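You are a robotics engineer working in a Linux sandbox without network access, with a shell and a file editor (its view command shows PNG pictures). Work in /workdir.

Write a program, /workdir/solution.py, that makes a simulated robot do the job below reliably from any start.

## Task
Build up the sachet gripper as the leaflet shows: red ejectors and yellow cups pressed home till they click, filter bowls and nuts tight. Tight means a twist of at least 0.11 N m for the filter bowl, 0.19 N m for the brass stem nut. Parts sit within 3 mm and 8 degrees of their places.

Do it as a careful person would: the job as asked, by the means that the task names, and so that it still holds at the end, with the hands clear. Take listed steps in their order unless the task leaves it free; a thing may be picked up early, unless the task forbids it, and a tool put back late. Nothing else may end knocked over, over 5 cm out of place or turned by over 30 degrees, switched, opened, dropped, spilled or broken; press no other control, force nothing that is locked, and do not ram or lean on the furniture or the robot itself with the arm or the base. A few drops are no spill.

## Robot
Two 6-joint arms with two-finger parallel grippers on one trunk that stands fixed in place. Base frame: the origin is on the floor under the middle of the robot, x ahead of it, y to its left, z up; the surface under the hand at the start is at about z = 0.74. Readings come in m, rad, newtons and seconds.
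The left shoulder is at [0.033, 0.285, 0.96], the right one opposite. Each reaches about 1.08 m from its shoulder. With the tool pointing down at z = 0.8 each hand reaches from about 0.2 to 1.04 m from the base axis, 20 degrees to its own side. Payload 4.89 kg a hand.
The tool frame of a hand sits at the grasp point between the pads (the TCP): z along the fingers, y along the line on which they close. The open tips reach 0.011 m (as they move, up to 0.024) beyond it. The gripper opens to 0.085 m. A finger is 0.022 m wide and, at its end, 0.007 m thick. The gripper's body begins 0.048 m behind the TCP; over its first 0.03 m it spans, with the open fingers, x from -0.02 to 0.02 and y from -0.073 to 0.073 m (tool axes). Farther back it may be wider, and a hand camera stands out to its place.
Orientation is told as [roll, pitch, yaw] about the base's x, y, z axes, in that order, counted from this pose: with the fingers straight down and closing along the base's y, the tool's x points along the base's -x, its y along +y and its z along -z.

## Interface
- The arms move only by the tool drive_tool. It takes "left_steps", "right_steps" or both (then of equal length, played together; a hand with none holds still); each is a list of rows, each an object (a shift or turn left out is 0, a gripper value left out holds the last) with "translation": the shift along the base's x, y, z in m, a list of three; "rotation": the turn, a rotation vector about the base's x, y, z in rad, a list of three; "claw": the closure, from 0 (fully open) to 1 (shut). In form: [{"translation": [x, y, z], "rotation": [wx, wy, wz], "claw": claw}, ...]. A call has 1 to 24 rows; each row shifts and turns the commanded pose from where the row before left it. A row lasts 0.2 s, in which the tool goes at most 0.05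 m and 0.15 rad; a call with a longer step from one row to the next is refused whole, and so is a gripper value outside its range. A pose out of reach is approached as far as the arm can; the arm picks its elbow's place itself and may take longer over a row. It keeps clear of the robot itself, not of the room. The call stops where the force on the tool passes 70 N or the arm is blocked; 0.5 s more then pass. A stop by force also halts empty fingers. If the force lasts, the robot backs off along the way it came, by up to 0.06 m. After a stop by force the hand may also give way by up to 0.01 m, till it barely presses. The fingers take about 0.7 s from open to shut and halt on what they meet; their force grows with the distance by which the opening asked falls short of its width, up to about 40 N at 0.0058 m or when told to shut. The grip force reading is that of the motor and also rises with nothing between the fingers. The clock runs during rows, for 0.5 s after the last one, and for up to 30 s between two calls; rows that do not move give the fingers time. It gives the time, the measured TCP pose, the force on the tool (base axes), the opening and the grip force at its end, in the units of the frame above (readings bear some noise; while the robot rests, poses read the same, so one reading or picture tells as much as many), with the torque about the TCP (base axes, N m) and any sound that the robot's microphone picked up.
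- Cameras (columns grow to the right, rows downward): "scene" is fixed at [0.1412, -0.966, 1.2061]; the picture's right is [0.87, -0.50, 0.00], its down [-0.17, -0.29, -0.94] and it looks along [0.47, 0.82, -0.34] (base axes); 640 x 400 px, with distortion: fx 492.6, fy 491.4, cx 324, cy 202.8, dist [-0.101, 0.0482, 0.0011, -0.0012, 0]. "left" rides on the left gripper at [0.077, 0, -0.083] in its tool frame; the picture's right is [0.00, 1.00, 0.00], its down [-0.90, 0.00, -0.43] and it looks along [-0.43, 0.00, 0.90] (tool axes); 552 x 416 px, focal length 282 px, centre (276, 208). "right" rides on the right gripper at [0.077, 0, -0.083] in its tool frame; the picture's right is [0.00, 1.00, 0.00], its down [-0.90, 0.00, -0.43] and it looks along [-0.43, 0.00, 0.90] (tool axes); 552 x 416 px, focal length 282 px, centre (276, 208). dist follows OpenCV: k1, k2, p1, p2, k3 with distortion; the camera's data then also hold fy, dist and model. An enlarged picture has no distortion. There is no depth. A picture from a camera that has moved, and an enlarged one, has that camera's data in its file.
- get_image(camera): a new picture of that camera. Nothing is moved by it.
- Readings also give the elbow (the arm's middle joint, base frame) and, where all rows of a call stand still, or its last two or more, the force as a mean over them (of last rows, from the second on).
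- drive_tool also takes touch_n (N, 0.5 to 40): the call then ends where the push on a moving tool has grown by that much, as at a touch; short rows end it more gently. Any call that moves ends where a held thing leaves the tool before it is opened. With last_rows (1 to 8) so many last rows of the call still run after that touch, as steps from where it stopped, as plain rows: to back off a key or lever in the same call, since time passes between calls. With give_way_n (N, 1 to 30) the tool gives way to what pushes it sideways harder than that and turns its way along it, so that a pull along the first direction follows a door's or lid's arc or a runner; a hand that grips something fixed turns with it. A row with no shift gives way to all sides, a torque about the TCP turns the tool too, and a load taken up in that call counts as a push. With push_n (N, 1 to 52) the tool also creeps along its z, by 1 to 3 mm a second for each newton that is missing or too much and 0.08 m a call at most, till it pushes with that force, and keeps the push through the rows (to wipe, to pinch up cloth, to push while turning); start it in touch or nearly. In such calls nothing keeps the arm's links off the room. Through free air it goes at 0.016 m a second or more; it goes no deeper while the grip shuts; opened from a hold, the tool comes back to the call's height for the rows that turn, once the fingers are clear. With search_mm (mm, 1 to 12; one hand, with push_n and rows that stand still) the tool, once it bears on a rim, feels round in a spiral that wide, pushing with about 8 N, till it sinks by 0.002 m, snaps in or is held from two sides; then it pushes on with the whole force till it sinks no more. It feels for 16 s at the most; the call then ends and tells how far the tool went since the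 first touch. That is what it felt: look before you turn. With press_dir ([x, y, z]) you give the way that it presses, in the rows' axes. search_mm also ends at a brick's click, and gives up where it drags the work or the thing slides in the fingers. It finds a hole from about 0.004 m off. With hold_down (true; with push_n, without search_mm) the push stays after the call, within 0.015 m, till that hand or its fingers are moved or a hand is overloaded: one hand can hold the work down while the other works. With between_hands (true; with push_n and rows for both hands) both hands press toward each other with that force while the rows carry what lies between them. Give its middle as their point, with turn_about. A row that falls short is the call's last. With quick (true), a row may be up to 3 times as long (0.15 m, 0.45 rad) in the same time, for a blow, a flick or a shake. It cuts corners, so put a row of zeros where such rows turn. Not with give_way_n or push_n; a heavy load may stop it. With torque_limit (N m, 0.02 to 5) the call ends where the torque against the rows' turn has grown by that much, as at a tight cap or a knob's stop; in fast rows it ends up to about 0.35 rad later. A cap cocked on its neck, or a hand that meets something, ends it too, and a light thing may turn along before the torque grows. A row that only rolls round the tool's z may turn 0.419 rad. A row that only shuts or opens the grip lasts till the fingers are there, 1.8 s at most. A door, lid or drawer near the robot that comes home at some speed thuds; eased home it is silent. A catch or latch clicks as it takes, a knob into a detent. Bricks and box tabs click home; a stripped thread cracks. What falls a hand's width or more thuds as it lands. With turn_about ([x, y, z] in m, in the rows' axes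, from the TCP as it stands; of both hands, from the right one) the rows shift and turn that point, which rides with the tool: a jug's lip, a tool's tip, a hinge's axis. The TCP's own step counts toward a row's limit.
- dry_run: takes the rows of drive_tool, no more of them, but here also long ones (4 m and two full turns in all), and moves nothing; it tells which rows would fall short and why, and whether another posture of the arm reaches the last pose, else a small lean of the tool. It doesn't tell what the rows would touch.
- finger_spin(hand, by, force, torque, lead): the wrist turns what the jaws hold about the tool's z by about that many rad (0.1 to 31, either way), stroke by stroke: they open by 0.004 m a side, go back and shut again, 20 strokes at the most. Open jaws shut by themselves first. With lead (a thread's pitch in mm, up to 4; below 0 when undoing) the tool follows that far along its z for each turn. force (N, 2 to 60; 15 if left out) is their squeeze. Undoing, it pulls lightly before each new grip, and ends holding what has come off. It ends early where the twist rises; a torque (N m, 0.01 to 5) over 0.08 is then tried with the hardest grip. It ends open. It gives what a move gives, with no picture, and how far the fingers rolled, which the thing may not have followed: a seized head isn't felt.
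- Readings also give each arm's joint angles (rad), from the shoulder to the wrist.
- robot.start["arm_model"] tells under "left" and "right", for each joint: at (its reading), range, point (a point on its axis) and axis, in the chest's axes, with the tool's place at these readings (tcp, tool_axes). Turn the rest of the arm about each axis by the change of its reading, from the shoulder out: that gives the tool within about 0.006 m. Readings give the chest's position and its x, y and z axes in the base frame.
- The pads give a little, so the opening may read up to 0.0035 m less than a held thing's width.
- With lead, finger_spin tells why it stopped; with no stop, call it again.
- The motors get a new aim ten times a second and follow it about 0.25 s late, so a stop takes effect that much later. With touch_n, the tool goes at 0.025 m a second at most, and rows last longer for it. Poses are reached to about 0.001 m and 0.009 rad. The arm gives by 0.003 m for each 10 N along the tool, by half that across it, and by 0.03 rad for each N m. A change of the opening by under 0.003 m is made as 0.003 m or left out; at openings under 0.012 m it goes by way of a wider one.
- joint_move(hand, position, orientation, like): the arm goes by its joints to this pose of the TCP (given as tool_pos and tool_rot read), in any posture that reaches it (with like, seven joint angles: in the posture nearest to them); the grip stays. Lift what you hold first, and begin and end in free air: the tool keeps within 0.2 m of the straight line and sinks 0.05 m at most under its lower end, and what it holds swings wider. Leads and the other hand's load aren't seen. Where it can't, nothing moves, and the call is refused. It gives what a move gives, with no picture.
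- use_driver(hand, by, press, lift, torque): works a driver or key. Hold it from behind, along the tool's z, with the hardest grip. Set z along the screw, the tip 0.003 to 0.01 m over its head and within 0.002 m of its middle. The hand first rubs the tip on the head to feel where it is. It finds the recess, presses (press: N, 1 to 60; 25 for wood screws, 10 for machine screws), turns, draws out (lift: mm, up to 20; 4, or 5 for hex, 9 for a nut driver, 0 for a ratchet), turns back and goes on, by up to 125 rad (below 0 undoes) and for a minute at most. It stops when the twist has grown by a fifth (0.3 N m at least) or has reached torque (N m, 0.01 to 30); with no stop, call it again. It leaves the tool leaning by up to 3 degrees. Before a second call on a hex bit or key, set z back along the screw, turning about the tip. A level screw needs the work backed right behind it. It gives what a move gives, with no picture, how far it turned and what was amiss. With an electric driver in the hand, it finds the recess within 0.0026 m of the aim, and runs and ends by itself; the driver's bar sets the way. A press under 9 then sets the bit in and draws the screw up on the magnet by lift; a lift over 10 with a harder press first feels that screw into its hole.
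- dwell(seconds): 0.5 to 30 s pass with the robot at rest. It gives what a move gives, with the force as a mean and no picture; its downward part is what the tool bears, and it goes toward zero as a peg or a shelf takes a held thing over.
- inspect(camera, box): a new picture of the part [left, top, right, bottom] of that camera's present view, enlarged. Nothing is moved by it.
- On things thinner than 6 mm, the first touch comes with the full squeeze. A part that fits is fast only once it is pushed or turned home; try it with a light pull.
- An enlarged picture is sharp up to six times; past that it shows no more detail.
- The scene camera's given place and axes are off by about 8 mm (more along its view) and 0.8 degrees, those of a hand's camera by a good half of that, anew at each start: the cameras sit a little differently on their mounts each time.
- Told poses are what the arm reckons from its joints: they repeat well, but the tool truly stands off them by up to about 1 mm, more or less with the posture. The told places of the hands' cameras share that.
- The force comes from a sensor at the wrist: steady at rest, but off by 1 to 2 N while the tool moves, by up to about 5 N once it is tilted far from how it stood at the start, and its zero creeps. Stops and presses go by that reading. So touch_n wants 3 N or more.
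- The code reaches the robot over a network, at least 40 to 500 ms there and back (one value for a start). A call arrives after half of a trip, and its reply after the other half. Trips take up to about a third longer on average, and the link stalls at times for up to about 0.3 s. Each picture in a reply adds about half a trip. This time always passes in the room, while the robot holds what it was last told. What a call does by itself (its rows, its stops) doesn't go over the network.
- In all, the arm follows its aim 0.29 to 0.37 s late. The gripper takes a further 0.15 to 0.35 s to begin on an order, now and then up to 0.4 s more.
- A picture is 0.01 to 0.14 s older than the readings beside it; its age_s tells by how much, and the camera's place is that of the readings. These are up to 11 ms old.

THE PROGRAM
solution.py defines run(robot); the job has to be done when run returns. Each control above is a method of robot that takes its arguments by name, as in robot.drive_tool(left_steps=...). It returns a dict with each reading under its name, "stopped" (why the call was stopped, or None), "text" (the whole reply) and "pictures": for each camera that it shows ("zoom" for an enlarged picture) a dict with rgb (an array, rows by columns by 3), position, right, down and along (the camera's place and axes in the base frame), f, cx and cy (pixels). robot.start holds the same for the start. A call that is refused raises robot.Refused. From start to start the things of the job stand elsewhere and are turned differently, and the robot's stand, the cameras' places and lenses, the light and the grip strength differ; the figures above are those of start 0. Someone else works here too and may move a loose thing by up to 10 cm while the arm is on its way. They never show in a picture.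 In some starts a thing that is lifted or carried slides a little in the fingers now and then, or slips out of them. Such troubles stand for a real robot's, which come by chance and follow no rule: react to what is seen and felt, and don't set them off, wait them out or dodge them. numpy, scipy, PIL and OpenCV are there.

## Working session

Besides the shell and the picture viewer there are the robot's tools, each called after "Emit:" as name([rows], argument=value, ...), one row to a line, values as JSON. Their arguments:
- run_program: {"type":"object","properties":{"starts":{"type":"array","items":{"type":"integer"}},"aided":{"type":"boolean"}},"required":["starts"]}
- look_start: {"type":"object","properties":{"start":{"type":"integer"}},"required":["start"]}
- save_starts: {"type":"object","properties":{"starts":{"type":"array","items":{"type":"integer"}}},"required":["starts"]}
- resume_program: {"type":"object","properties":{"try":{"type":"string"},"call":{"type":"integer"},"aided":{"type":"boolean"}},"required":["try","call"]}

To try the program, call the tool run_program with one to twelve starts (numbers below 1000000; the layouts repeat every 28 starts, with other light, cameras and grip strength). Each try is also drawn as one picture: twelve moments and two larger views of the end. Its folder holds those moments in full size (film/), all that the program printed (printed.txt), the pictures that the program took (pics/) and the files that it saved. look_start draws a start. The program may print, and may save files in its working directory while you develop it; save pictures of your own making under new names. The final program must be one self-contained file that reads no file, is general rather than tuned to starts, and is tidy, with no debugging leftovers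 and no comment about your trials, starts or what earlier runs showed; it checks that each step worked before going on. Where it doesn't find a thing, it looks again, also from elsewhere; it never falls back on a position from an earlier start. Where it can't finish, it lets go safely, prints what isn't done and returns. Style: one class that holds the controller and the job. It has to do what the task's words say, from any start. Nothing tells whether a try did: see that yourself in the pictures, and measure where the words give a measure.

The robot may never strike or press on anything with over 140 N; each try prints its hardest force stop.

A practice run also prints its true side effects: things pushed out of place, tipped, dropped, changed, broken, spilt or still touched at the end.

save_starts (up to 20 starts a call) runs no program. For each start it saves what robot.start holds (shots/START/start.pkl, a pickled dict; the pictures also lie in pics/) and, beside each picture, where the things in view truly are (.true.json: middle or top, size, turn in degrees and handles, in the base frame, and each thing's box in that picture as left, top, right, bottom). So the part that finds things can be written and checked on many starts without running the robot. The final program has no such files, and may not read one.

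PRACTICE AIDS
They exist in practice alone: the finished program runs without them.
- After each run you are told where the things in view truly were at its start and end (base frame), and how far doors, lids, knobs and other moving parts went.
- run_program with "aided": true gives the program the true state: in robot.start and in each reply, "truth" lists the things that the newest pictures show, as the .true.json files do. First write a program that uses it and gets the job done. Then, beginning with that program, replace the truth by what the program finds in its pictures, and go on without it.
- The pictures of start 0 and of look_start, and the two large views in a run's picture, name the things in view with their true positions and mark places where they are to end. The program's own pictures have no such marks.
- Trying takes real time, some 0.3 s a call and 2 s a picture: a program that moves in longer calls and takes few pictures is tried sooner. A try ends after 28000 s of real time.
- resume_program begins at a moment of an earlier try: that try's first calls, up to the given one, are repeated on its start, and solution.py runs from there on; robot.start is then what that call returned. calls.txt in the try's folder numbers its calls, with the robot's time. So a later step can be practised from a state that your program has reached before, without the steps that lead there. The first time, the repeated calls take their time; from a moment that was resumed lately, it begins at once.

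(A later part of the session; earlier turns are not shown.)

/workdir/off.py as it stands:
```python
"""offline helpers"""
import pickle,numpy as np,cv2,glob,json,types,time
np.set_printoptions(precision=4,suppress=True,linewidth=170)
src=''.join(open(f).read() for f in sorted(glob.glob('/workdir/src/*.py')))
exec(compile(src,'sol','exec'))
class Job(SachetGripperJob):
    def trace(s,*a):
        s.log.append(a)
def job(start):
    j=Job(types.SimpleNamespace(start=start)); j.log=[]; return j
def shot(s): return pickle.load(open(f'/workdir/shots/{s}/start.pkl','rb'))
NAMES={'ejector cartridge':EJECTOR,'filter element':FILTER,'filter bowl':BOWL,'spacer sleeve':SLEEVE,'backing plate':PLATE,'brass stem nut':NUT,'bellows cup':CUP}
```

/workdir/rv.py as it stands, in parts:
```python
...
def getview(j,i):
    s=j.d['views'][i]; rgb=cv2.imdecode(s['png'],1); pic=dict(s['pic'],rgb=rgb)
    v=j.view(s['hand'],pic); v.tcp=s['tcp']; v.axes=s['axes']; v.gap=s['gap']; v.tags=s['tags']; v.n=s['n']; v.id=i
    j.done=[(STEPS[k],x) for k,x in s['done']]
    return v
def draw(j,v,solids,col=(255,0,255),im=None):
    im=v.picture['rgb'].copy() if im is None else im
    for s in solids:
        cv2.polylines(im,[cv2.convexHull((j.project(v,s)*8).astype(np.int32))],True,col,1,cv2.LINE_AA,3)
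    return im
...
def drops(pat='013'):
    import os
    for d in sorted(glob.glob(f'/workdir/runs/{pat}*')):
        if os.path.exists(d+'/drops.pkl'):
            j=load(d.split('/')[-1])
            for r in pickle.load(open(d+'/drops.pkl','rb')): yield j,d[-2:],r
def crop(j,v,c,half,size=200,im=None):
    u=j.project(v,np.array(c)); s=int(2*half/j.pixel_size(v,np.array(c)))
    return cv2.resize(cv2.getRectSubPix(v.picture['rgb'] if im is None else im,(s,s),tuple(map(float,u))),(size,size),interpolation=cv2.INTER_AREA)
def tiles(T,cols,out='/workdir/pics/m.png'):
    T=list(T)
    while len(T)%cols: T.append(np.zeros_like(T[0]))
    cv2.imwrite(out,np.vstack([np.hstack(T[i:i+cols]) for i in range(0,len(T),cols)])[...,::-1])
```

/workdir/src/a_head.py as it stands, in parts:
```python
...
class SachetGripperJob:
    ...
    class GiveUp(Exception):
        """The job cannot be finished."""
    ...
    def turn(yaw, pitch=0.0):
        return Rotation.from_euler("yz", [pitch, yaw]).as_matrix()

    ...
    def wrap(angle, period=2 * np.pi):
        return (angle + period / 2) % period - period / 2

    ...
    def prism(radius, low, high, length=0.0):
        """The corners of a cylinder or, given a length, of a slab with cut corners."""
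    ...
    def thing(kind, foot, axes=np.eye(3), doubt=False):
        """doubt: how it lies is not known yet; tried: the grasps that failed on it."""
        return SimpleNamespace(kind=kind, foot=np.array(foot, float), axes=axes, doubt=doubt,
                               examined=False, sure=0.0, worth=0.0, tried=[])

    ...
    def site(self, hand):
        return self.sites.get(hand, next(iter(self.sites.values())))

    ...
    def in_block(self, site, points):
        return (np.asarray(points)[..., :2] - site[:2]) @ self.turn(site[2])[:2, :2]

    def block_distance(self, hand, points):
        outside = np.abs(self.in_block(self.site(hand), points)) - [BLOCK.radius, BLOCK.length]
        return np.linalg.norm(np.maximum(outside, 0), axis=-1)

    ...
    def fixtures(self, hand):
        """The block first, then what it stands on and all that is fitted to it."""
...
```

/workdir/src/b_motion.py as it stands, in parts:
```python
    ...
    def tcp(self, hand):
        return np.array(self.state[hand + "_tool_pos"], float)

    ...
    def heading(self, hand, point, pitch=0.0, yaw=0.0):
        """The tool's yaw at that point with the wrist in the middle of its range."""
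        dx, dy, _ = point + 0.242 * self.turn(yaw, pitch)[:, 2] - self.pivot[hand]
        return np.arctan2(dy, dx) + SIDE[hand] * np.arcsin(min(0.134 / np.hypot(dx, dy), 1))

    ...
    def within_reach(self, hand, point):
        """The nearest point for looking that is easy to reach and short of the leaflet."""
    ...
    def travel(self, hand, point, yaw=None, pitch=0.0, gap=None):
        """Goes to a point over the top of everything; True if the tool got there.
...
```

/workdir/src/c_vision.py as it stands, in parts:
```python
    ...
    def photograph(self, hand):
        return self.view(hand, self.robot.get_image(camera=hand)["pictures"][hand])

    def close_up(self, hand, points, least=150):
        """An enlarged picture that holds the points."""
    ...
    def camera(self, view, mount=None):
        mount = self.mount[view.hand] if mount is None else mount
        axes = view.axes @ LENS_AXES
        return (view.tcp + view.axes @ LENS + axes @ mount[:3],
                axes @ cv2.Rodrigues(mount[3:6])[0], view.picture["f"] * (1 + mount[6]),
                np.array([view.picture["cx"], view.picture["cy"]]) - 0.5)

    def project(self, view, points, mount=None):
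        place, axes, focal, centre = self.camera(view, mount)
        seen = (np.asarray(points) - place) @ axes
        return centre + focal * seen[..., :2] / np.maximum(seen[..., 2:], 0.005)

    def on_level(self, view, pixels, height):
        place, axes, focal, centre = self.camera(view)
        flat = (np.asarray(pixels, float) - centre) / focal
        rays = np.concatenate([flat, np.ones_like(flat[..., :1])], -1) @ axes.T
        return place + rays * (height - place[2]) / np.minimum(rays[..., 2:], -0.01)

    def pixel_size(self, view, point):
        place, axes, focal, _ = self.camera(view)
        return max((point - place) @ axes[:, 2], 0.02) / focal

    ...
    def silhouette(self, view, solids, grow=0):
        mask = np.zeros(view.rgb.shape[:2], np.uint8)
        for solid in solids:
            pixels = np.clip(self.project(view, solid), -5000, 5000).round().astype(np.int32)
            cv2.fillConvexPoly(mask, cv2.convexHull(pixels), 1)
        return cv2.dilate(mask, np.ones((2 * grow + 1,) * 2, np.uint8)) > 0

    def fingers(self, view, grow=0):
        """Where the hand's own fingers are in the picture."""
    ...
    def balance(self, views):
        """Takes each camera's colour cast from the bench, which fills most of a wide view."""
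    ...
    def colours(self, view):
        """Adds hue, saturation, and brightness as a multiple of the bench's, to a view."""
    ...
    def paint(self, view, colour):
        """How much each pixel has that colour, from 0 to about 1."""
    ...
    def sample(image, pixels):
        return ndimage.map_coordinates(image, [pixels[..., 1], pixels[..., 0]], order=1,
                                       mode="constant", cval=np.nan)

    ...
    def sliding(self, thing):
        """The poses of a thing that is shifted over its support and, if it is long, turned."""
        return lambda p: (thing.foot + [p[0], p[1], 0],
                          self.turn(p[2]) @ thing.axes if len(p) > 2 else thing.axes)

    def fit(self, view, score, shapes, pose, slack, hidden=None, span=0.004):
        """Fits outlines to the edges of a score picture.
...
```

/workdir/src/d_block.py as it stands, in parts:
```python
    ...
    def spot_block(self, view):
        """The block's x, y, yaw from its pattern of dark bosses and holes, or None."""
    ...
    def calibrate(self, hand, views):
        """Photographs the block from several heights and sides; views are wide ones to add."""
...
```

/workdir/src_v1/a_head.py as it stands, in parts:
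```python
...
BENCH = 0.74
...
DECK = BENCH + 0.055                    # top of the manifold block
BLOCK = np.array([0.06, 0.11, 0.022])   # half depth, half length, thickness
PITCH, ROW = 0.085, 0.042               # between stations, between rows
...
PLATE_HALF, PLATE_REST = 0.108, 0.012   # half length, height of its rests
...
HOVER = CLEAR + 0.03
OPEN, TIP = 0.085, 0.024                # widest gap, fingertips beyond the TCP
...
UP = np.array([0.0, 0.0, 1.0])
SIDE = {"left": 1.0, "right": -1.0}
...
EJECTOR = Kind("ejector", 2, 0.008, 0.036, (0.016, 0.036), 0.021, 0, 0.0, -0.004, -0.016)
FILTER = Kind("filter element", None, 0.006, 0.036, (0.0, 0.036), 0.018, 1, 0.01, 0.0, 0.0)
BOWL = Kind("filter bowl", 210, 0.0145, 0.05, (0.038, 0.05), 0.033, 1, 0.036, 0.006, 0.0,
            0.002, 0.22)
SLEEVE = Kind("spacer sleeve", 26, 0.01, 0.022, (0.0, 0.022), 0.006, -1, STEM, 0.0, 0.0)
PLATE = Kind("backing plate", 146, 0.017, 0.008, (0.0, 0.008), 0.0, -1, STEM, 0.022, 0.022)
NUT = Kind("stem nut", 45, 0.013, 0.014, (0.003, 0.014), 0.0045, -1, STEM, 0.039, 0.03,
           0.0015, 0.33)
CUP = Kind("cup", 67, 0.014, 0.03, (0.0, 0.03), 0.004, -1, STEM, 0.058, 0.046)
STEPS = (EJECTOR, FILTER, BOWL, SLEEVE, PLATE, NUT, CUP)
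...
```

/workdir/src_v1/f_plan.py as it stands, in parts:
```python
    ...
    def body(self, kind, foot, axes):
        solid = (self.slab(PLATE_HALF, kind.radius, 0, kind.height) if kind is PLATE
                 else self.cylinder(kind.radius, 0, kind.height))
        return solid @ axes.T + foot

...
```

```bash
cd /workdir && cat > src/e_parts.py <<'E'

    # ----------------------------------------------------------- standing parts

    def outlines(self, view, things, grow=0.002):
        size = self.pixel_size(view, np.r_[view.tcp[:2], DECK])
        return self.silhouette(view, map(self.body, things), int(np.ceil(grow / size)))

    def hidden(self, view, level=BENCH):
        """Where something may stand between the camera and a part on that level."""
        return self.fingers(view, 2) | self.outlines(view, [
            thing for thing in self.fixtures(view.hand)
            if thing.foot[2] + thing.kind.height > level + 0.008])

    @staticmethod
    def cell(points):
        """Where points lie on the map of the bench, as pixels."""
        return (np.asarray(points)[..., :2] - CELLS[0, 0]) / CELL

    def map_bench(self, view):
        """Marks where the bench shows: greenish in shade too, unlike all that lies on it."""
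        self.colours(view)
        bench = ((view.green > 1.03) & (view.vivid < 0.35) & (view.bright > 0.12)
                 & (view.bright < 1.3) & ~self.hidden(view) & ~self.fingers(view, 10))
        points = np.dstack([CELLS, np.full(self.bare.shape, BENCH + 0.008)])
        self.bare |= self.sample(np.float32(bench), self.project(view, points)) > 0.99

    def in_work_area(self, hand, points):
        """On the bench, before the leaflet, and short of the other kit to the right."""
        _, labels, stats, _ = cv2.connectedComponentsWithStats(np.uint8(self.bare))
        cells = cv2.findNonZero(np.uint8(labels == stats[1:, 4].argmax() + 1))
        bench = cv2.fillConvexPoly(np.zeros(labels.shape, np.float32), cv2.convexHull(cells), 1)
        inside = self.sample(bench, self.cell(points)) > 0.5
        if len(self.leaflet):
            inside &= points[..., 0] < np.interp(points[..., 1], *self.leaflet.T[::-1], 9, 9)
        return inside & (points[..., 1] > self.site(hand)[1] - 0.55)

    def measure(self, view, part, hidden, span=0.004):
        """Fits a part's outline near its place; says also how well the part fills it."""
        kind = part.kind
        pose, score, shapes = self.sliding(part), self.score(view, kind), self.shapes(kind)
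        slack = [0.01, 0.01, 0.1] if kind is PLATE else [0.01, 0.01]
        shift, quality = self.fit(view, score, shapes, pose, slack, hidden, span)
        foot, axes = pose(shift)
        solid = shapes[0][0] @ axes.T + foot
        pixel = self.pixel_size(view, foot)
        inner = self.silhouette(view, [solid])
        near, far = (self.silhouette(view, [solid], int(d / pixel) + k)
                     for d, k in ((0.001, 1), (0.003, 3)))
        area = cv2.contourArea(cv2.convexHull(self.project(view, solid).astype(np.float32)))
        within, ring = score[inner & ~hidden] > 0.35, far & ~near & ~hidden
        return SimpleNamespace(
            kind=kind, foot=foot, axes=axes, quality=quality, pixel=pixel, mask=near,
            shift=np.linalg.norm(shift[:2]), shown=min(within.size / max(area, 1), 1),
            cover=within.sum() / max(within.size, 1),
            spill=np.sum(score[ring] > 0.45) / max(ring.sum(), 1),
            free=np.sum(view.bench[ring]) / max(ring.sum(), 1))

    def plate_guess(self, view, mask):
        """Centre line of the green patch; along it, the shift at which the holes agree."""
        points = self.on_level(view, np.argwhere(mask)[:, ::-1], BENCH + PLATE_REST + PLATE.height)
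        middle = points.mean(0)
        way = np.linalg.eigh(np.cov(points.T))[1][:, 2]
        axes = self.turn(np.arctan2(way[1], way[0]))
        along, across, _ = ((points - middle) @ axes).T
        shift = min(np.arange(-0.1, 0.1, 0.001), key=lambda s: (
            np.mean(np.abs(along - s) > PLATE.length)
            + 10 * np.mean(np.hypot(self.wrap(along - s, PITCH), across) < 0.004)))
        return self.thing(PLATE, middle + axes @ [shift, 0, -PLATE.height], axes)

    def detect(self, view, kind, hidden, allowed):
        """The parts of one kind that stand on the bench in this picture."""
        score, layer = self.score(view, kind), kind.layers[0]
        mask = (score > (0.6 if kind is FILTER else 0.45)) & ~hidden & allowed
        found = []
        count, labels, stats, middles = cv2.connectedComponentsWithStats(np.uint8(mask))
        for label in range(1, count):
            pixel = self.pixel_size(view, self.on_level(view, middles[label], BENCH + kind.height))
            disc = np.pi * (kind.radius / pixel) ** 2
            blob = labels == label if 0.3 * disc < stats[label, 4] < 20 * disc else None
            for _ in range(3):
                if blob is None or blob.sum() < (2 if kind is PLATE else 0.3) * disc:
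                    break
                if kind is PLATE:
                    guesses = [self.plate_guess(view, blob)]
                else:
                    filled = cv2.GaussianBlur(score * blob, (0, 0), 0.8 * kind.radius / pixel)
                    peak = np.unravel_index(filled.argmax(), filled.shape)[::-1]
                    guesses = [self.thing(kind, self.on_level(view, peak, BENCH + up) - up * UP)
                               for up in ((layer.low + kind.height) / 2, kind.height)]
                seen = max((self.measure(view, guess, hidden, 0.006) for guess in guesses),
                           key=lambda seen: seen.quality + seen.cover)
                blob = blob & ~seen.mask
                seen.sure = (seen.quality * seen.shown * min(seen.cover / 0.7, 1)
                             * (1 - seen.spill) * min(seen.free / 0.5, 1))
                self.trace("candidate", view, seen)
                if seen.sure > 0.45 and seen.cover > 0.3 and seen.spill < 0.35:
                    found.append(seen)
        return found

    def is_gone(self, view, part):
        """Whether the part's place is in plain view and lacks its colour."""
        spot = self.silhouette(view, [self.shapes(part.kind)[0][0] @ part.axes.T + part.foot], 2)
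        return (spot.any() and not spot[[0, -1]].any() and not spot[:, [0, -1]].any()
                and np.mean(self.hidden(view, self.body(part)[:, 2].min())[spot]) < 0.1
                and np.mean(self.score(view, part.kind)[spot] > 0.4) < 0.04)

    def note(self, view, first=False):
        """Brings the loose parts up to date with a wide picture.

        After the first look round, a part that is new or has moved is in doubt.
        """
        self.map_bench(view)
        hidden = self.hidden(view)
        self.loose = [part for part in self.loose if not self.is_gone(view, part)]
        allowed = (self.in_work_area(view.hand, self.ground(view, BENCH + 0.02))
                   & ~self.outlines(view, [part for part in self.loose if part.examined]))
        for kind in (PLATE, BOWL, EJECTOR, SLEEVE, CUP, NUT, FILTER):
            known = [part for part in self.parts(kind) if not part.examined]
            for seen in self.detect(view, kind, hidden, allowed):
                allowed &= ~seen.mask
                apart = [np.linalg.norm((part.foot - seen.foot)[:2]) for part in known]
                if min(apart, default=9) < (1 if kind is PLATE else 0.015):
                    part = known.pop(np.argmin(apart))
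                else:
                    part = self.thing(kind, seen.foot)
                    self.loose.append(part)
                part.doubt |= not first and min(apart, default=9) > 0.008
                worth = seen.sure ** 2 / seen.pixel
                if worth > 0.5 * part.worth:
                    part.foot, part.axes, part.sure, part.worth = (
                        seen.foot, seen.axes, seen.sure, worth)
                if kind is not PLATE:
                    self.bare |= np.linalg.norm(CELLS - part.foot[:2], axis=-1) < kind.radius + 0.01

    def parts(self, kind):
        """The loose parts of a kind, the surest first."""
        return sorted((part for part in self.loose if part.kind is kind),
                      key=lambda part: (part.doubt, -part.sure))

    def forget(self, part):
        self.loose = [other for other in self.loose if other is not part]

    def find_leaflet(self, views):
        """Finds the line on which the leaflet stands behind the block."""
        foot = {}
        for view in map(self.colours, views):
            ground = self.ground(view)
            offset = self.in_block(self.site(view.hand), ground)
            paper = ((view.bright > 1.2) & (view.vivid < 0.2) & ~self.hidden(view)
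                     & (offset[..., 0] > 0.1) & (np.abs(offset[..., 1]) < 0.35))
            _, labels, stats, _ = cv2.connectedComponentsWithStats(np.uint8(paper))
            for label in np.flatnonzero(stats[1:, 4] > 400) + 1:
                x, y, _ = ground[labels == label].T
                for strip in np.unique(np.round(y / 0.01)) if np.ptp(y) > 0.09 else ():
                    nearest = x[np.round(y / 0.01) == strip].min()
                    foot[strip * 0.01] = min(nearest, foot.get(strip * 0.01, 9))
        if len(foot) > 8:
            y, x = np.array(sorted(foot.items())).T
            slope, level = max(((s, c) for s in np.arange(-0.3, 0.3, 0.02) for c in x - s * y),
                               key=lambda line: np.sum(np.abs(x - np.polyval(line, y)) < 0.005))
            on = y[np.abs(x - slope * y - level) < 0.008]
            y = np.arange(on.min() - 0.005, on.max() + 0.01, 0.005)
            self.leaflet = np.c_[slope * y + level, y]

    def survey(self):
        """Finds the block, trues both cameras on it, and lists what is on the bench."""
        views = [self.view(hand, self.robot.start["pictures"][hand]) for hand in SIDE]
        for hand, spots in (("left", ((0.72, 0.24), (0.38, 0.24))),
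                            ("right", ((0.38, -0.36), (0.72, -0.36), (0.58, -0.1)))):
            for spot in spots:
                self.travel(hand, [*spot, 1.07], 0.0, gap=OPEN)
                views.append(self.photograph(hand))
        self.balance(views)
        further = product((0.45, 0.68), (-0.25, 0.0))
        seen = [self.spot_block(view) for view in views]
        while all(site is None for site in seen):
            spot = next(further, None)
            if spot is None:
                raise self.GiveUp("the block was not found")
            self.travel("right", [*spot, 1.0], 0.0)
            seen.append(self.spot_block(self.photograph("right")))
        self.sites["right"] = next(site for site in reversed(seen) if site is not None)
        for hand in ("right", "left"):
            self.calibrate(hand, views)
        self.find_leaflet(views)
        self.bare |= self.block_distance("right", CELLS) < 0.008
        for view in views:
            self.map_bench(view)
        for view in views:
            self.note(view, first=True)
E
cat > src/e_stray.py <<'E'

    # ------------------------------------------------------------- fallen parts

    def evidence(self, view, colour):
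        """What each pixel says for (above 0) or against an unknown part of that colour.

        Gives two pictures: for a part that is lower than the deck, and for one above it.
        """
        block, *things = self.fixtures(view.hand) + [p for p in self.loose if not p.doubt]
        cover = self.outlines(view, [block], 0.001)
        gain = np.clip(self.paint(view, colour), 0, 1) - 0.4
        for low in (True, False):
            group = [thing for thing in things if (self.middle(thing)[2] < DECK - 0.01) == low]
            alike = [thing for thing in group if thing.kind in (PEDESTAL, FLANGE) and colour in (
                "blue", "clear") or any(layer.colour == colour for layer in thing.kind.layers)]
            shown = ~cover if low else True
            gain[self.outlines(view, group, 0.001) & shown & (gain < 0)] = 0
            gain[self.outlines(view, alike) & shown] = 0
        gain[self.fingers(view, 4)] = 0
        return np.where(cover, 0, gain), gain

    def strays(self, view, kind):
        """Guesses at parts where a kind's colour shows with nothing known to account for it."""
        gain = self.evidence(view, kind.layers[0].colour)[1]
        mask = (gain > 0.1) & self.in_work_area(view.hand, self.ground(view, BENCH + 0.02))
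        mask = cv2.morphologyEx(np.uint8(mask), cv2.MORPH_OPEN, np.ones((3, 3)))
        _, _, stats, middles = cv2.connectedComponentsWithStats(mask)
        full = 2 * kind.radius * max(2 * kind.length, kind.height, 2 * kind.radius)
        found = []
        for count, pixel in zip(stats[1:, 4], middles[1:]):
            point = self.on_level(view, pixel, DECK + kind.radius)
            if self.block_distance(view.hand, point) > 0.005:
                point = self.on_level(view, pixel, BENCH + kind.radius)
            share = count * self.pixel_size(view, point) ** 2 / full
            if 0.12 < share < 2.5:
                found.append(self.thing(kind, point - UP * kind.height / 2, doubt=True))
                found[-1].sure = min(share, 1 / share)
        return found

    def look_round(self, hand, part):
        """Close pictures of a part's place from three sides; by the block, from outside."""
        point = self.middle(part)
        local = self.in_block(self.site(hand), point)
        if point[2] < DECK and self.block_distance(hand, point) < 0.035:
            outside = np.abs(local) - [BLOCK.radius, BLOCK.length]
            inward = -np.sign(local) * np.exp(outside / 0.01)
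            ways = [(self.site(hand)[2] + np.arctan2(inward[1], inward[0]) + roll, 0.12)
                    for roll in (-1.0, 0.0, 1.0)]
        else:
            ways = [(self.heading(hand, point) + roll, 0.06) for roll in (-2.0, 0.0, 2.0)]
        middle = self.heading(hand, point)
        ways = sorted((middle + self.wrap(yaw - middle), back) for yaw, back in ways)
        views = []
        for yaw, back in ways if self.yaw(hand) < middle else ways[::-1]:
            spot = np.r_[point[:2], HOVER + 0.03] - back * self.turn(yaw)[:, 0]
            self.travel(hand, self.within_reach(hand, spot), yaw, gap=OPEN)
            views.append(self.close_up(hand, self.prism(0.055 + part.kind.length, -0.02, 0.03)
                                       + point))
        return views

    def agreement(self, views, gains, kind, centre, axes):
        """The evidence within a part's layers, and the most that there could be.

        centre is that of the first layer.  A second layer counts half.
        """
        main = kind.layers[0]
        foot = centre - axes[:, 2] * (main.low + main.high) / 2
        solids = [self.prism(*layer[1:], kind.length) @ axes.T + foot for layer in kind.layers]
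        total, most = 0.0, 1.0
        for view, layers in zip(views, gains):
            outlines = [self.project(view, solid) for solid in solids]
            frame = view.rgb.shape[1::-1]
            x, y = low = np.clip(np.min(outlines, (0, 1)), 0, frame).astype(int)
            right, bottom = np.clip(np.max(outlines, (0, 1)) + 2, low, frame).astype(int)
            labels = np.zeros((bottom - y + 1, right - x + 1), np.uint8)
            last = kind.layers[-1]
            nearer = (self.camera(view)[0] - centre) @ axes[:, 2] * (last.low - main.low) > 0
            for number in range(len(solids))[::1 if nearer and last.colour != "clear" else -1]:
                hull = cv2.convexHull(np.int32(np.clip(outlines[number] - low, -2e3, 2e3) * 16))
                cv2.fillConvexPoly(labels, hull, number + 1, shift=4)
            for number, gain in enumerate(layers, 1):
                values = gain[int(centre[2] > DECK)][y:bottom, x:right][labels[:-1, :-1] == number]
                total += values.sum() / number
                most += 0.6 * np.count_nonzero(values) / number
        return total, most

    def locate(self, views, part):
        """The pose in which a part agrees best with several pictures, and how well it does."""
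        kind, main = part.kind, part.kind.layers[0]
        gains = [[self.evidence(view, layer.colour) for layer in kind.layers] for view in views]
        size = max(kind.radius, kind.length / 3)
        span = np.arange(-0.05 - kind.length / 2, 0.051 + kind.length / 2, size / 3)
        levels = np.arange(BENCH + 0.004, DECK + 0.1, 0.004)
        points = np.array(list(product(span, span, levels))) + self.middle(part) * [1, 1, 0]
        votes = 0
        for view, layers in zip(views, gains):
            blur = 0.6 * size / self.pixel_size(view, self.middle(part))
            low, high = (self.sample(cv2.GaussianBlur(np.maximum(gain, 0), (0, 0), blur),
                                     self.project(view, points)) for gain in layers[0])
            votes += np.sqrt(np.nan_to_num(np.where(points[:, 2] > DECK, high, low)))

        def settle(centre, axes, step, rounds):
            def pose(p):
                twist = np.r_[p[3:], 0][:3] * [2 if kind is PLATE else 1, 1, 1]
                return (centre + step * p[:3],
                        axes @ cv2.Rodrigues(twist * step / max(kind.length, 0.015))[0])
            simplex = np.eye(7, 6, -1) if kind is PLATE else np.eye(6, 5, -1)
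            best = minimize(lambda p: -self.agreement(views, gains, kind, *pose(p))[0], simplex[0],
                            method="Nelder-Mead",
                            options={"initial_simplex": simplex, "maxfev": rounds, "xatol": 0.02})
            return best.fun, *pose(best.x)

        if kind is PLATE:
            starts = [self.turn(yaw) for yaw in np.arange(8) * np.pi / 8]
        else:
            starts = [self.turn(0, pitch) for pitch in (0, np.pi)] + [
                self.turn(yaw, np.pi / 2) for yaw in np.arange(8) * np.pi / 4]
        poses = [settle(points[np.argmax(votes)], axes, size / 2, 120) for axes in starts]
        for keep, step in ((4, 0.3), (3, -0.15), (2, 0.08)):
            poses = [settle(centre, axes, step * size, 250)
                     for _, centre, axes in sorted(poses, key=lambda pose: pose[0])[:keep]]
        _, centre, axes = min(poses, key=lambda pose: pose[0])
        total, most = self.agreement(views, gains, kind, centre, axes)
        return centre - axes[:, 2] * (main.low + main.high) / 2, axes, total / most, most
E
cat > t16.py <<'E'
from rv import *
import sys
from multiprocessing import Pool
S=list(drops(sys.argv[1] if len(sys.argv)>1 else '013'))
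def one(n):
    j,s,r=S[n]; kind=STEPS[r['kind']]; t=r['truth']; c=np.array(t['centre'])
    views=[getview(j,r['first']+k) for k in (2,3,4)]
    j.loose=[j.thing(STEPS[k],f,a) for k,f,a in r['loose']]
    rng=np.random.default_rng(n); g=j.thing(kind,c+rng.normal(0,0.012,3)-UP*kind.height/2,doubt=True)
    t0=time.time(); foot,axes,q,most=j.locate(views,g); p=j.thing(kind,foot,axes)
    tilt=np.degrees(np.arccos(axes[2,2])); 
    ims=[crop(j,v,c,0.13 if kind is PLATE else 0.036,140,draw(j,v,[j.prism(*l[1:],kind.length)@axes.T+foot for l in kind.layers])) for v in views]
    cv2.putText(ims[0],str(n),(2,14),0,0.5,(255,255,0))
    return f"{n:2d} {kind.name[-7:]:8s} err {((j.middle(p)-c)*1e3).round(1)} tilt {tilt:.0f}/{t['tilt']} q {q:.2f} most {most:.0f} {time.time()-t0:.1f}s",ims,r['kind']
with Pool(2) as P: R=P.map(one,range(len(S)))
R.sort(key=lambda r:r[2])
for l,_,_ in R: print(l)
tiles([i for _,ims,_ in R for i in ims],12)
E
sed -i 's/; j.clutter=d\[.clutter.\]//' rv.py; mv src/f_plan.py src/g_job.py /tmp/; OMP_NUM_THREADS=1 python3 t16.py
```

```text
 0 ejector  err [0.  0.5 0.4] tilt 89/90 q 0.85 most 6324 2.0s
 7 ejector  err [ 0.3 -1.3  2.3] tilt 110/102 q 0.95 most 3183 1.8s
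13 ejector  err [0.4 0.4 0.3] tilt 89/90 q 0.86 most 6453 1.8s
20 ejector  err [ 0.4 -0.3 -0.1] tilt 92/90 q 0.85 most 5912 1.7s
26 ejector  err [-0.1 -0.2 -0. ] tilt 0/0 q 0.65 most 4609 1.7s
33 ejector  err [-0.2  0.3 -0.3] tilt 1/0 q 0.64 most 5223 1.8s
38 ejector  err [-0.3  0.8  0.6] tilt 90/90 q 0.92 most 6333 1.7s
45 ejector  err [-0.6 -0.9 -0.1] tilt 90/90 q 0.87 most 6683 1.7s
 1 element  err [ 0.2 -0.5  0.6] tilt 89/90 q 0.92 most 6581 1.2s
 8 element  err [0.1 2.8 0.2] tilt 173/0 q 0.89 most 2529 1.1s
14 element  err [0.  0.7 0.6] tilt 90/90 q 0.93 most 6657 1.1s
21 element  err [0.2 0.6 0.9] tilt 90/90 q 0.87 most 6643 1.1s
27 element  err [-0.5  0.8  0.2] tilt 4/0 q 0.70 most 3558 1.1s
34 element  err [0.2 0.7 0.1] tilt 88/90 q 0.74 most 6819 1.1s
39 element  err [-0.4 -0.4  0.9] tilt 87/90 q 0.86 most 3873 1.1s
46 element  err [-0.   0.   0.8] tilt 84/90 q 0.58 most 6704 1.1s
 2 er bowl  err [-0.9 -0.8 -0.4] tilt 87/90 q 0.75 most 14350 2.2s
 9 er bowl  err [ 0.9  0.5 -2.6] tilt 180/180 q 0.28 most 14003 2.0s
15 er bowl  err [-1.2 -0.1 -0.8] tilt 83/89 q 0.69 most 15075 2.1s
22 er bowl  err [-0.4  0.3 -1.4] tilt 88/90 q 0.74 most 15124 2.0s
28 er bowl  err [ 2.4 -2.5 -5.2] tilt 73/90 q 0.71 most 14504 2.2s
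40 er bowl  err [-0.7 -0.2  0.8] tilt 88/90 q 0.77 most 13908 2.4s
47 er bowl  err [-1.3 -0.4 -0.8] tilt 83/90 q 0.69 most 13769 2.2s
 3  sleeve  err [-1.1 -0.9  1.4] tilt 1/0 q 0.84 most 6459 1.2s
10  sleeve  err [ 0.5  0.5 -1.3] tilt 91/90 q 0.90 most 7111 1.2s
16  sleeve  err [-0.3 -0.2  1.3] tilt 179/0 q 0.76 most 4386 1.1s
29  sleeve  err [-0.4  0.4  0.3] tilt 1/0 q 0.78 most 6336 1.3s
35  sleeve  err [-0.3 -0.1  0.3] tilt 179/0 q 0.75 most 6924 1.1s
41  sleeve  err [ 0.7  0.2 -0.1] tilt 92/90 q 0.94 most 7361 1.1s
48  sleeve  err [-0.3 -0.1 -1.3] tilt 91/90 q 0.96 most 7244 1.2s
 6 g plate  err [-0.5 -0.3  0.3] tilt 2/0 q 0.74 most 34688 1.4s
12 g plate  err [-0.4 -1.5  2. ] tilt 2/0 q 0.79 most 22515 1.4s
19 g plate  err [-0.2  0.8  1.2] tilt 6/14 q 0.77 most 22047 1.4s
25 g plate  err [ 0.8 -0.5  1.3] tilt 7/0 q 0.81 most 22397 1.5s
32 g plate  err [ 0.5 -1.2 -2.7] tilt 3/20 q 0.60 most 22290 1.3s
37 g plate  err [0.8 0.5 0.9] tilt 7/176 q 0.81 most 22583 1.4s
44 g plate  err [0.1 0.  1.3] tilt 4/0 q 0.84 most 22770 1.6s
51 g plate  err [-0.4 -1.   1.5] tilt 3/0 q 0.83 most 22706 1.4s
 4 tem nut  err [-0.9  0.3 -3.8] tilt 12/180 q 0.68 most 8502 1.7s
11 tem nut  err [-0.3 -0.4  1.5] tilt 18/0 q 0.72 most 8824 1.7s
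17 tem nut  err [-0.7  0.3  0.7] tilt 1/0 q 0.76 most 9413 1.6s
23 tem nut  err [ 0.5 -0.2 -0.8] tilt 7/0 q 0.73 most 8659 1.6s
30 tem nut  err [ 0.1  0.1 -0.2] tilt 11/0 q 0.69 most 8765 1.7s
36 tem nut  err [ 1.8 -0.1  2.4] tilt 39/180 q 0.71 most 4035 1.8s
42 tem nut  err [0.5 1.6 2.7] tilt 21/0 q 0.72 most 8841 1.7s
49 tem nut  err [-0.2  0.2  1.9] tilt 37/0 q 0.73 most 8254 1.7s
 5 cup      err [-0.2 -0.3  0.7] tilt 3/0 q 0.49 most 7930 1.7s
18 cup      err [-0.1  0.4  1.6] tilt 94/92 q 0.82 most 11085 2.1s
24 cup      err [-0.7  0.3  2.2] tilt 176/180 q 0.93 most 11684 1.8s
31 cup      err [0.1 0.2 0.5] tilt 101/90 q 0.90 most 11236 1.8s
43 cup      err [-0.5 -0.1 -0.4] tilt 1/0 q 0.87 most 7002 2.0s
50 cup      err [-0.9 -0.1  1.4] tilt 96/90 q 0.92 most 11040 2.2s
```

View /workdir/pics/m.png

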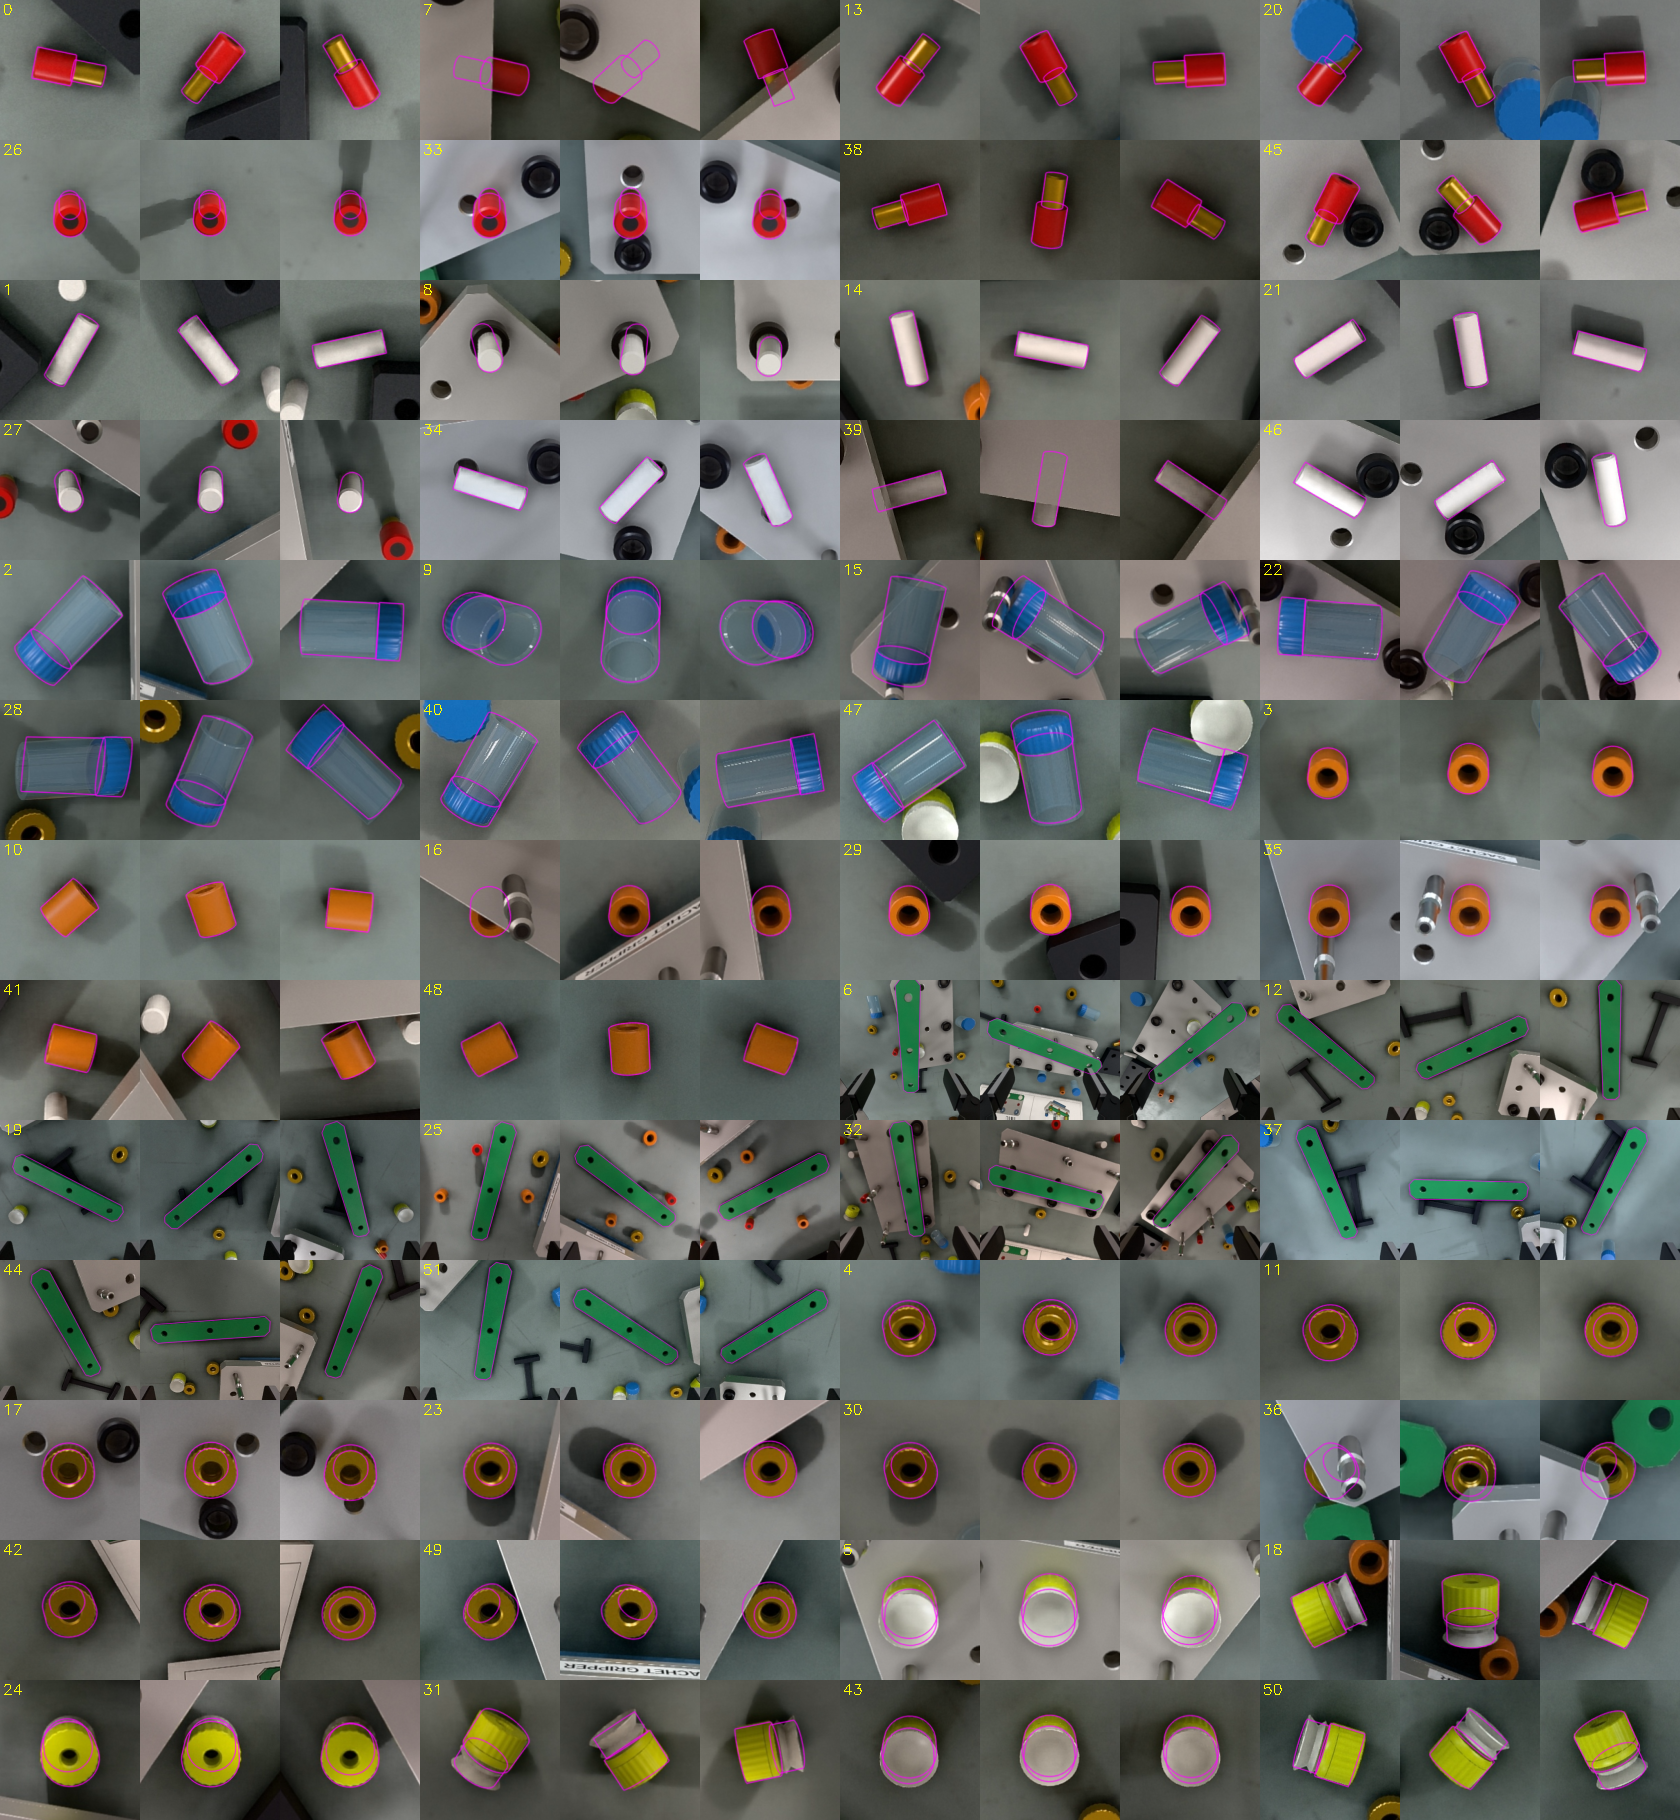

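```bash
cd /workdir && python3 - <<'E'
s=open('src/e_stray.py').read()
a=s.index('    def locate(')
s=s[:a]+'''    def likeliest_spot(self, views, gains, part):
        """The point near a part's place at which its main colour shows in all pictures."""
        kind, point = part.kind, self.middle(part)
        size = max(kind.radius, kind.length / 3)
        span = np.arange(-1, 1, size / (0.15 + 1.5 * kind.length)) * (0.05 + kind.length / 2)
        points = np.array(list(product(point[0] + span, point[1] + span,
                                       np.arange(BENCH + 0.004, DECK + 0.1, 0.004))))
        votes = 0
        for view, layers in zip(views, gains):
            blur = 0.6 * size / self.pixel_size(view, point)
            low, high = (self.sample(cv2.GaussianBlur(np.maximum(gain, 0), (0, 0), blur),
                                     self.project(view, points)) for gain in layers[0])
            votes += np.sqrt(np.nan_to_num(np.where(points[:, 2] > DECK, high, low)))
        return points[np.argmax(votes)]

    def settle(self, views, gains, kind, centre, axes, freedom, step, rounds):
        """Improves a pose by the numbered freedoms: shifts, then turns, along the base's axes."""
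        def pose(parameters):
            change = np.zeros(6)
            change[list(freedom)] = step * parameters
            turn = cv2.Rodrigues(change[3:] / max(kind.length, 0.015))[0]
            return centre + change[:3], turn @ axes

        simplex = np.eye(len(freedom) + 1, len(freedom), -1)
        best = minimize(lambda p: -self.agreement(views, gains, kind, *pose(p))[0], simplex[0],
                        method="Nelder-Mead",
                        options={"initial_simplex": simplex, "maxfev": rounds, "xatol": 0.02})
        return -best.fun, *pose(best.x)

    def locate(self, views, part):
        """The pose in which a part agrees best with several pictures; None if it does in none.

        A pose in which it rests squarely on a known level is preferred.
        """
        kind, main = part.kind, part.kind.layers[0]
        gains = [[self.evidence(view, layer.colour) for layer in kind.layers] for view in views]
        size, lift = max(kind.radius, kind.length / 3), (main.low + main.high) / 2
        if kind is PLATE:
            starts = [self.turn(yaw) for yaw in np.arange(8) * np.pi / 8]
        else:
            starts = [self.turn(0, 0), self.turn(0, np.pi)] + [
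                self.turn(yaw, np.pi / 2) for yaw in np.arange(8) * np.pi / 4]
        poses = [(0, self.likeliest_spot(views, gains, part))] * len(starts)
        poses = [(*pose, axes) for pose, axes in zip(poses, starts)]
        for keep, step, rounds in ((10, 0.5, 150), (4, 0.3, 250), (3, -0.15, 250), (2, 0.08, 250)):
            poses = sorted((self.settle(views, gains, kind, *pose[1:], range(6), step * size, rounds)
                            for pose in poses[:keep]), key=lambda pose: -pose[0])
        _, centre, axes = poses[0]
        yaw = np.arctan2(*axes[1::-1, 0 if kind is PLATE else 2])
        levels = [BENCH, DECK] + [BENCH + PLATE_REST] * (kind is PLATE) + [
            DECK + PLATE.seat + PLATE.height] * ((PLATE, 0) in self.done)
        options = [(poses[0][0] * 0.93, centre, axes, 'free')]
        rests = [(0, lift)] if kind is PLATE else [(0, lift), (np.pi, kind.height - lift), (
            np.pi / 2, kind.radius), (-np.pi / 2, kind.radius)]
        for pitch, rise in rests:
            level = min(levels, key=lambda level: abs(level + rise - centre[2]))
            for height, freedom, trust in ((level + rise, (0, 1, 5), 1), (centre[2], (0, 1, 2, 5), 0.96)):
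                total, *pose = self.settle(views, gains, kind, np.r_[centre[:2], height],
                                           self.turn(yaw, pitch), freedom, 0.002, 150)
                options.append((total * trust, *pose, f"{pitch:.1f}{'z' if trust<1 else ''}"))
        self.dbg=' '.join(f"{o[3]}:{o[0]/poses[0][0]/(0.96 if 'z' in o[3] else 1):.3f}" for o in options[1:] if o[0]>0.8*poses[0][0])
        _, centre, axes, name = max(options, key=lambda pose: pose[0])
        self.dbg=name+' | '+self.dbg
        total, most = self.agreement(views, gains, kind, centre, axes)
        return centre - axes[:, 2] * lift, axes, total / most, most
'''
open('src/e_stray.py','w').write(s)
E
sed -i 's/ {time.time()-t0:.1f}s"/ {time.time()-t0:.1f}s {j.dbg}"/' t16.py; OMP_NUM_THREADS=1 python3 t16.py
```

```text
 0 ejector  err [0.1 0.3 0. ] tilt 90/90 q 0.86 most 6287 2.6s 1.6 | 1.6:0.999 1.6z:1.000
 7 ejector  err [ 1.  -1.6 -3. ] tilt 90/102 q 0.87 most 3327 2.4s 1.6 | 1.6:0.955 1.6z:0.964
13 ejector  err [0.6 0.4 0. ] tilt 90/90 q 0.86 most 6425 2.4s 1.6 | 1.6:0.997 1.6z:0.998
20 ejector  err [ 0.3 -0.4  0. ] tilt 90/90 q 0.84 most 5944 2.5s 1.6 | 1.6:0.996 1.6z:0.997
26 ejector  err [-0.1 -0.1  0. ] tilt 0/0 q 0.64 most 4609 2.6s 0.0 | 0.0:0.999 0.0z:1.000
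33 ejector  err [0.  0.3 0. ] tilt 0/0 q 0.64 most 5231 2.3s 0.0 | 0.0:0.996 0.0z:0.998
38 ejector  err [-0.3  0.8  0. ] tilt 90/90 q 0.93 most 6305 2.3s 1.6 | 1.6:0.998 1.6z:0.998
45 ejector  err [-0.6 -1.   0. ] tilt 90/90 q 0.86 most 6698 2.4s 1.6 | 1.6:0.999 1.6z:0.999
 1 element  err [ 0.2 -0.6  0. ] tilt 90/90 q 0.92 most 6552 1.6s 1.6 | 1.6:0.994 1.6z:1.000 -1.6:0.994 -1.6z:1.000
 8 element  err [0.7 1.  0. ] tilt 0/0 q 0.89 most 2533 1.5s 0.0 | 0.0:1.000 0.0z:1.000 3.1:1.000 3.1z:1.000
14 element  err [0.  0.5 0. ] tilt 90/90 q 0.92 most 6656 1.5s 1.6 | 1.6:0.997 1.6z:0.999 -1.6:0.997 -1.6z:0.999
21 element  err [0.2 0.6 0. ] tilt 90/90 q 0.86 most 6618 1.5s 1.6 | 1.6:0.993 1.6z:1.000 -1.6:0.993 -1.6z:1.000
27 element  err [0.2 0.2 0. ] tilt 0/0 q 0.69 most 3514 1.6s 0.0 | 0.0:0.985 0.0z:0.985 3.1:0.985 3.1z:0.985
34 element  err [0.2 0.6 0. ] tilt 90/90 q 0.74 most 6855 1.5s 1.6 | 1.6:0.996 1.6z:0.996 -1.6:0.996 -1.6z:0.996
39 element  err [-0.2 -0.4  0. ] tilt 90/90 q 0.84 most 3914 1.5s 1.6 | 1.6:0.993 1.6z:0.998 -1.6:0.993 -1.6z:0.998
46 element  err [-0.  -0.3  0. ] tilt 90/90 q 0.56 most 6814 1.5s 1.6 | 1.6:0.984 1.6z:0.971 -1.6:0.984 -1.6z:0.971
 2 er bowl  err [-0.6 -0.6 -0.5] tilt 90/90 q 0.74 most 14429 2.9s 1.6 | 1.6:0.993 1.6z:0.994
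 9 er bowl  err [0.2 1.2 0. ] tilt 180/180 q 0.26 most 14251 2.9s 3.1 | 3.1:0.959 3.1z:0.999
15 er bowl  err [-0.4  0.5  0.5] tilt 90/89 q 0.67 most 15129 2.8s 1.6 | 1.6:0.979 1.6z:0.979
22 er bowl  err [-0.3  0.3 -0.5] tilt 90/90 q 0.73 most 15258 2.8s 1.6 | 1.6:0.993 1.6z:0.994
28 er bowl  err [ 0.8 -0.6 -0.5] tilt 90/90 q 0.61 most 15929 2.9s 1.6 | 1.6:0.945 1.6z:0.949
40 er bowl  err [-0.7 -0.1  0.5] tilt 90/90 q 0.77 most 13878 2.9s 1.6 | 1.6:0.999 1.6z:0.999
47 er bowl  err [-0.4 -0.7  0.5] tilt 90/90 q 0.68 most 13864 2.9s 1.6 | 1.6:0.988 1.6z:0.990
 3  sleeve  err [-1.2 -0.9  0. ] tilt 0/0 q 0.84 most 6398 1.6s 0.0 | 0.0:0.987 0.0z:1.000 3.1:0.987 3.1z:1.000 1.6:0.806 -1.6:0.806
10  sleeve  err [0.5 0.5 0. ] tilt 90/90 q 0.90 most 7127 1.6s 1.6 | 0.0:0.816 3.1:0.816 1.6:0.993 1.6z:0.999 -1.6:0.993 -1.6z:0.999
16  sleeve  err [-0.3 -0.2  0. ] tilt 0/0 q 0.75 most 4362 1.5s 0.0 | 0.0:0.990 0.0z:0.999 3.1:0.990 3.1z:0.999 1.6:0.850 1.6z:0.841 -1.6:0.850 -1.6z:0.841
29  sleeve  err [-0.3  0.4  0. ] tilt 0/0 q 0.78 most 6318 1.5s 0.0 | 0.0:0.997 0.0z:0.998 3.1:0.997 3.1z:0.998
35  sleeve  err [-0.3 -0.1  0. ] tilt 0/0 q 0.75 most 6908 1.6s 0.0 | 0.0:0.999 0.0z:0.999 3.1:0.999 3.1z:0.999 1.6:0.839 1.6z:0.845 -1.6:0.839 -1.6z:0.845
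41  sleeve  err [0.7 0.1 0. ] tilt 90/90 q 0.94 most 7325 1.5s 1.6 | 0.0:0.806 3.1:0.806 1.6:0.996 1.6z:0.995 -1.6:0.996 -1.6z:0.995
48  sleeve  err [-0.2 -0.1  0. ] tilt 90/90 q 0.94 most 7267 1.5s 1.6 | 0.0:0.811 3.1:0.811 1.6:0.990 1.6z:0.998 -1.6:0.990 -1.6z:0.998
 6 g plate  err [-0.5 -0.3  0.7] tilt 0/0 q 0.74 most 34856 1.6s 0.0z | 0.0z:0.999
12 g plate  err [-0.3 -1.6  0. ] tilt 0/0 q 0.80 most 22181 1.3s 0.0 | 0.0:0.997 0.0z:1.000
19 g plate  err [ 1.9 -1.7  0. ] tilt 0/14 q 0.76 most 21855 1.5s 0.0 | 0.0:0.984 0.0z:0.984
25 g plate  err [ 0.5 -1.   0. ] tilt 0/0 q 0.82 most 22101 1.7s 0.0 | 0.0:0.998 0.0z:0.999
32 g plate  err [ 0.7 -1.1 -6. ] tilt 0/20 q 0.61 most 21685 1.2s 0.0 | 0.0:0.977 0.0z:0.999
37 g plate  err [ 0.5 -1.1  5. ] tilt 0/176 q 0.77 most 23115 1.3s 0.0 | 0.0:0.975 0.0z:0.985
44 g plate  err [ 0.2 -0.1  0. ] tilt 0/0 q 0.85 most 22460 1.5s 0.0 | 0.0:0.998 0.0z:0.999
51 g plate  err [ 0.1 -0.6  0. ] tilt 0/0 q 0.84 most 22412 1.4s 0.0 | 0.0:0.997 0.0z:0.999
 4 tem nut  err [-0.4 -0.4  0. ] tilt 0/180 q 0.64 most 8777 2.3s 0.0 | 0.0:0.972 0.0z:0.999
11 tem nut  err [ 0.2 -1.   0. ] tilt 0/0 q 0.72 most 8817 2.3s 0.0 | 0.0:1.000 0.0z:1.000
17 tem nut  err [-0.8  0.3  0. ] tilt 0/0 q 0.76 most 9382 2.5s 0.0 | 0.0:0.998 0.0z:1.000
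23 tem nut  err [ 0.2 -0.3  0. ] tilt 0/0 q 0.72 most 8754 2.4s 0.0 | 0.0:0.994 0.0z:0.995
30 tem nut  err [ 0.8 -0.1  0. ] tilt nan/0 q 0.69 most 8824 2.3s 0.0 | 0.0:0.997 0.0z:0.999
36 tem nut  err [1.2 0.1 0. ] tilt 0/180 q 0.69 most 4077 2.1s 0.0 | 0.0:0.986 0.0z:0.990 1.6:0.803
42 tem nut  err [0.6 0.8 0. ] tilt 0/0 q 0.72 most 8734 2.2s 0.0 | 0.0:0.987 0.0z:0.998
49 tem nut  err [ 0.1 -0.   0. ] tilt 0/0 q 0.70 most 8465 2.2s 0.0 | 0.0:0.980 0.0z:0.981
 5 cup      err [-0.2 -0.3  0. ] tilt 0/0 q 0.49 most 7837 2.2s 0.0 | 0.0:0.987 0.0z:0.988
18 cup      err [0.6 0.7 0. ] tilt 90/92 q 0.81 most 10947 3.0s 1.6 | 1.6:0.972 1.6z:0.977
24 cup      err [-0.1  0.3  0. ] tilt 180/180 q 0.93 most 11482 2.9s 3.1 | 3.1:0.983 3.1z:0.996
31 cup      err [-0.4 -0.7  0. ] tilt 90/90 q 0.91 most 10818 2.6s 1.6 | 1.6:0.980 1.6z:0.980
43 cup      err [-0.5 -0.1  0. ] tilt 0/0 q 0.86 most 7030 2.6s 0.0 | 0.0:0.999 0.0z:1.000
50 cup      err [-1.   0.2  0. ] tilt 90/90 q 0.91 most 10857 2.6s 1.6 | 1.6:0.979 1.6z:0.982/workdir/t16.py:11: RuntimeWarning: invalid value encountered in arccos
  tilt=np.degrees(np.arccos(axes[2,2]));
```

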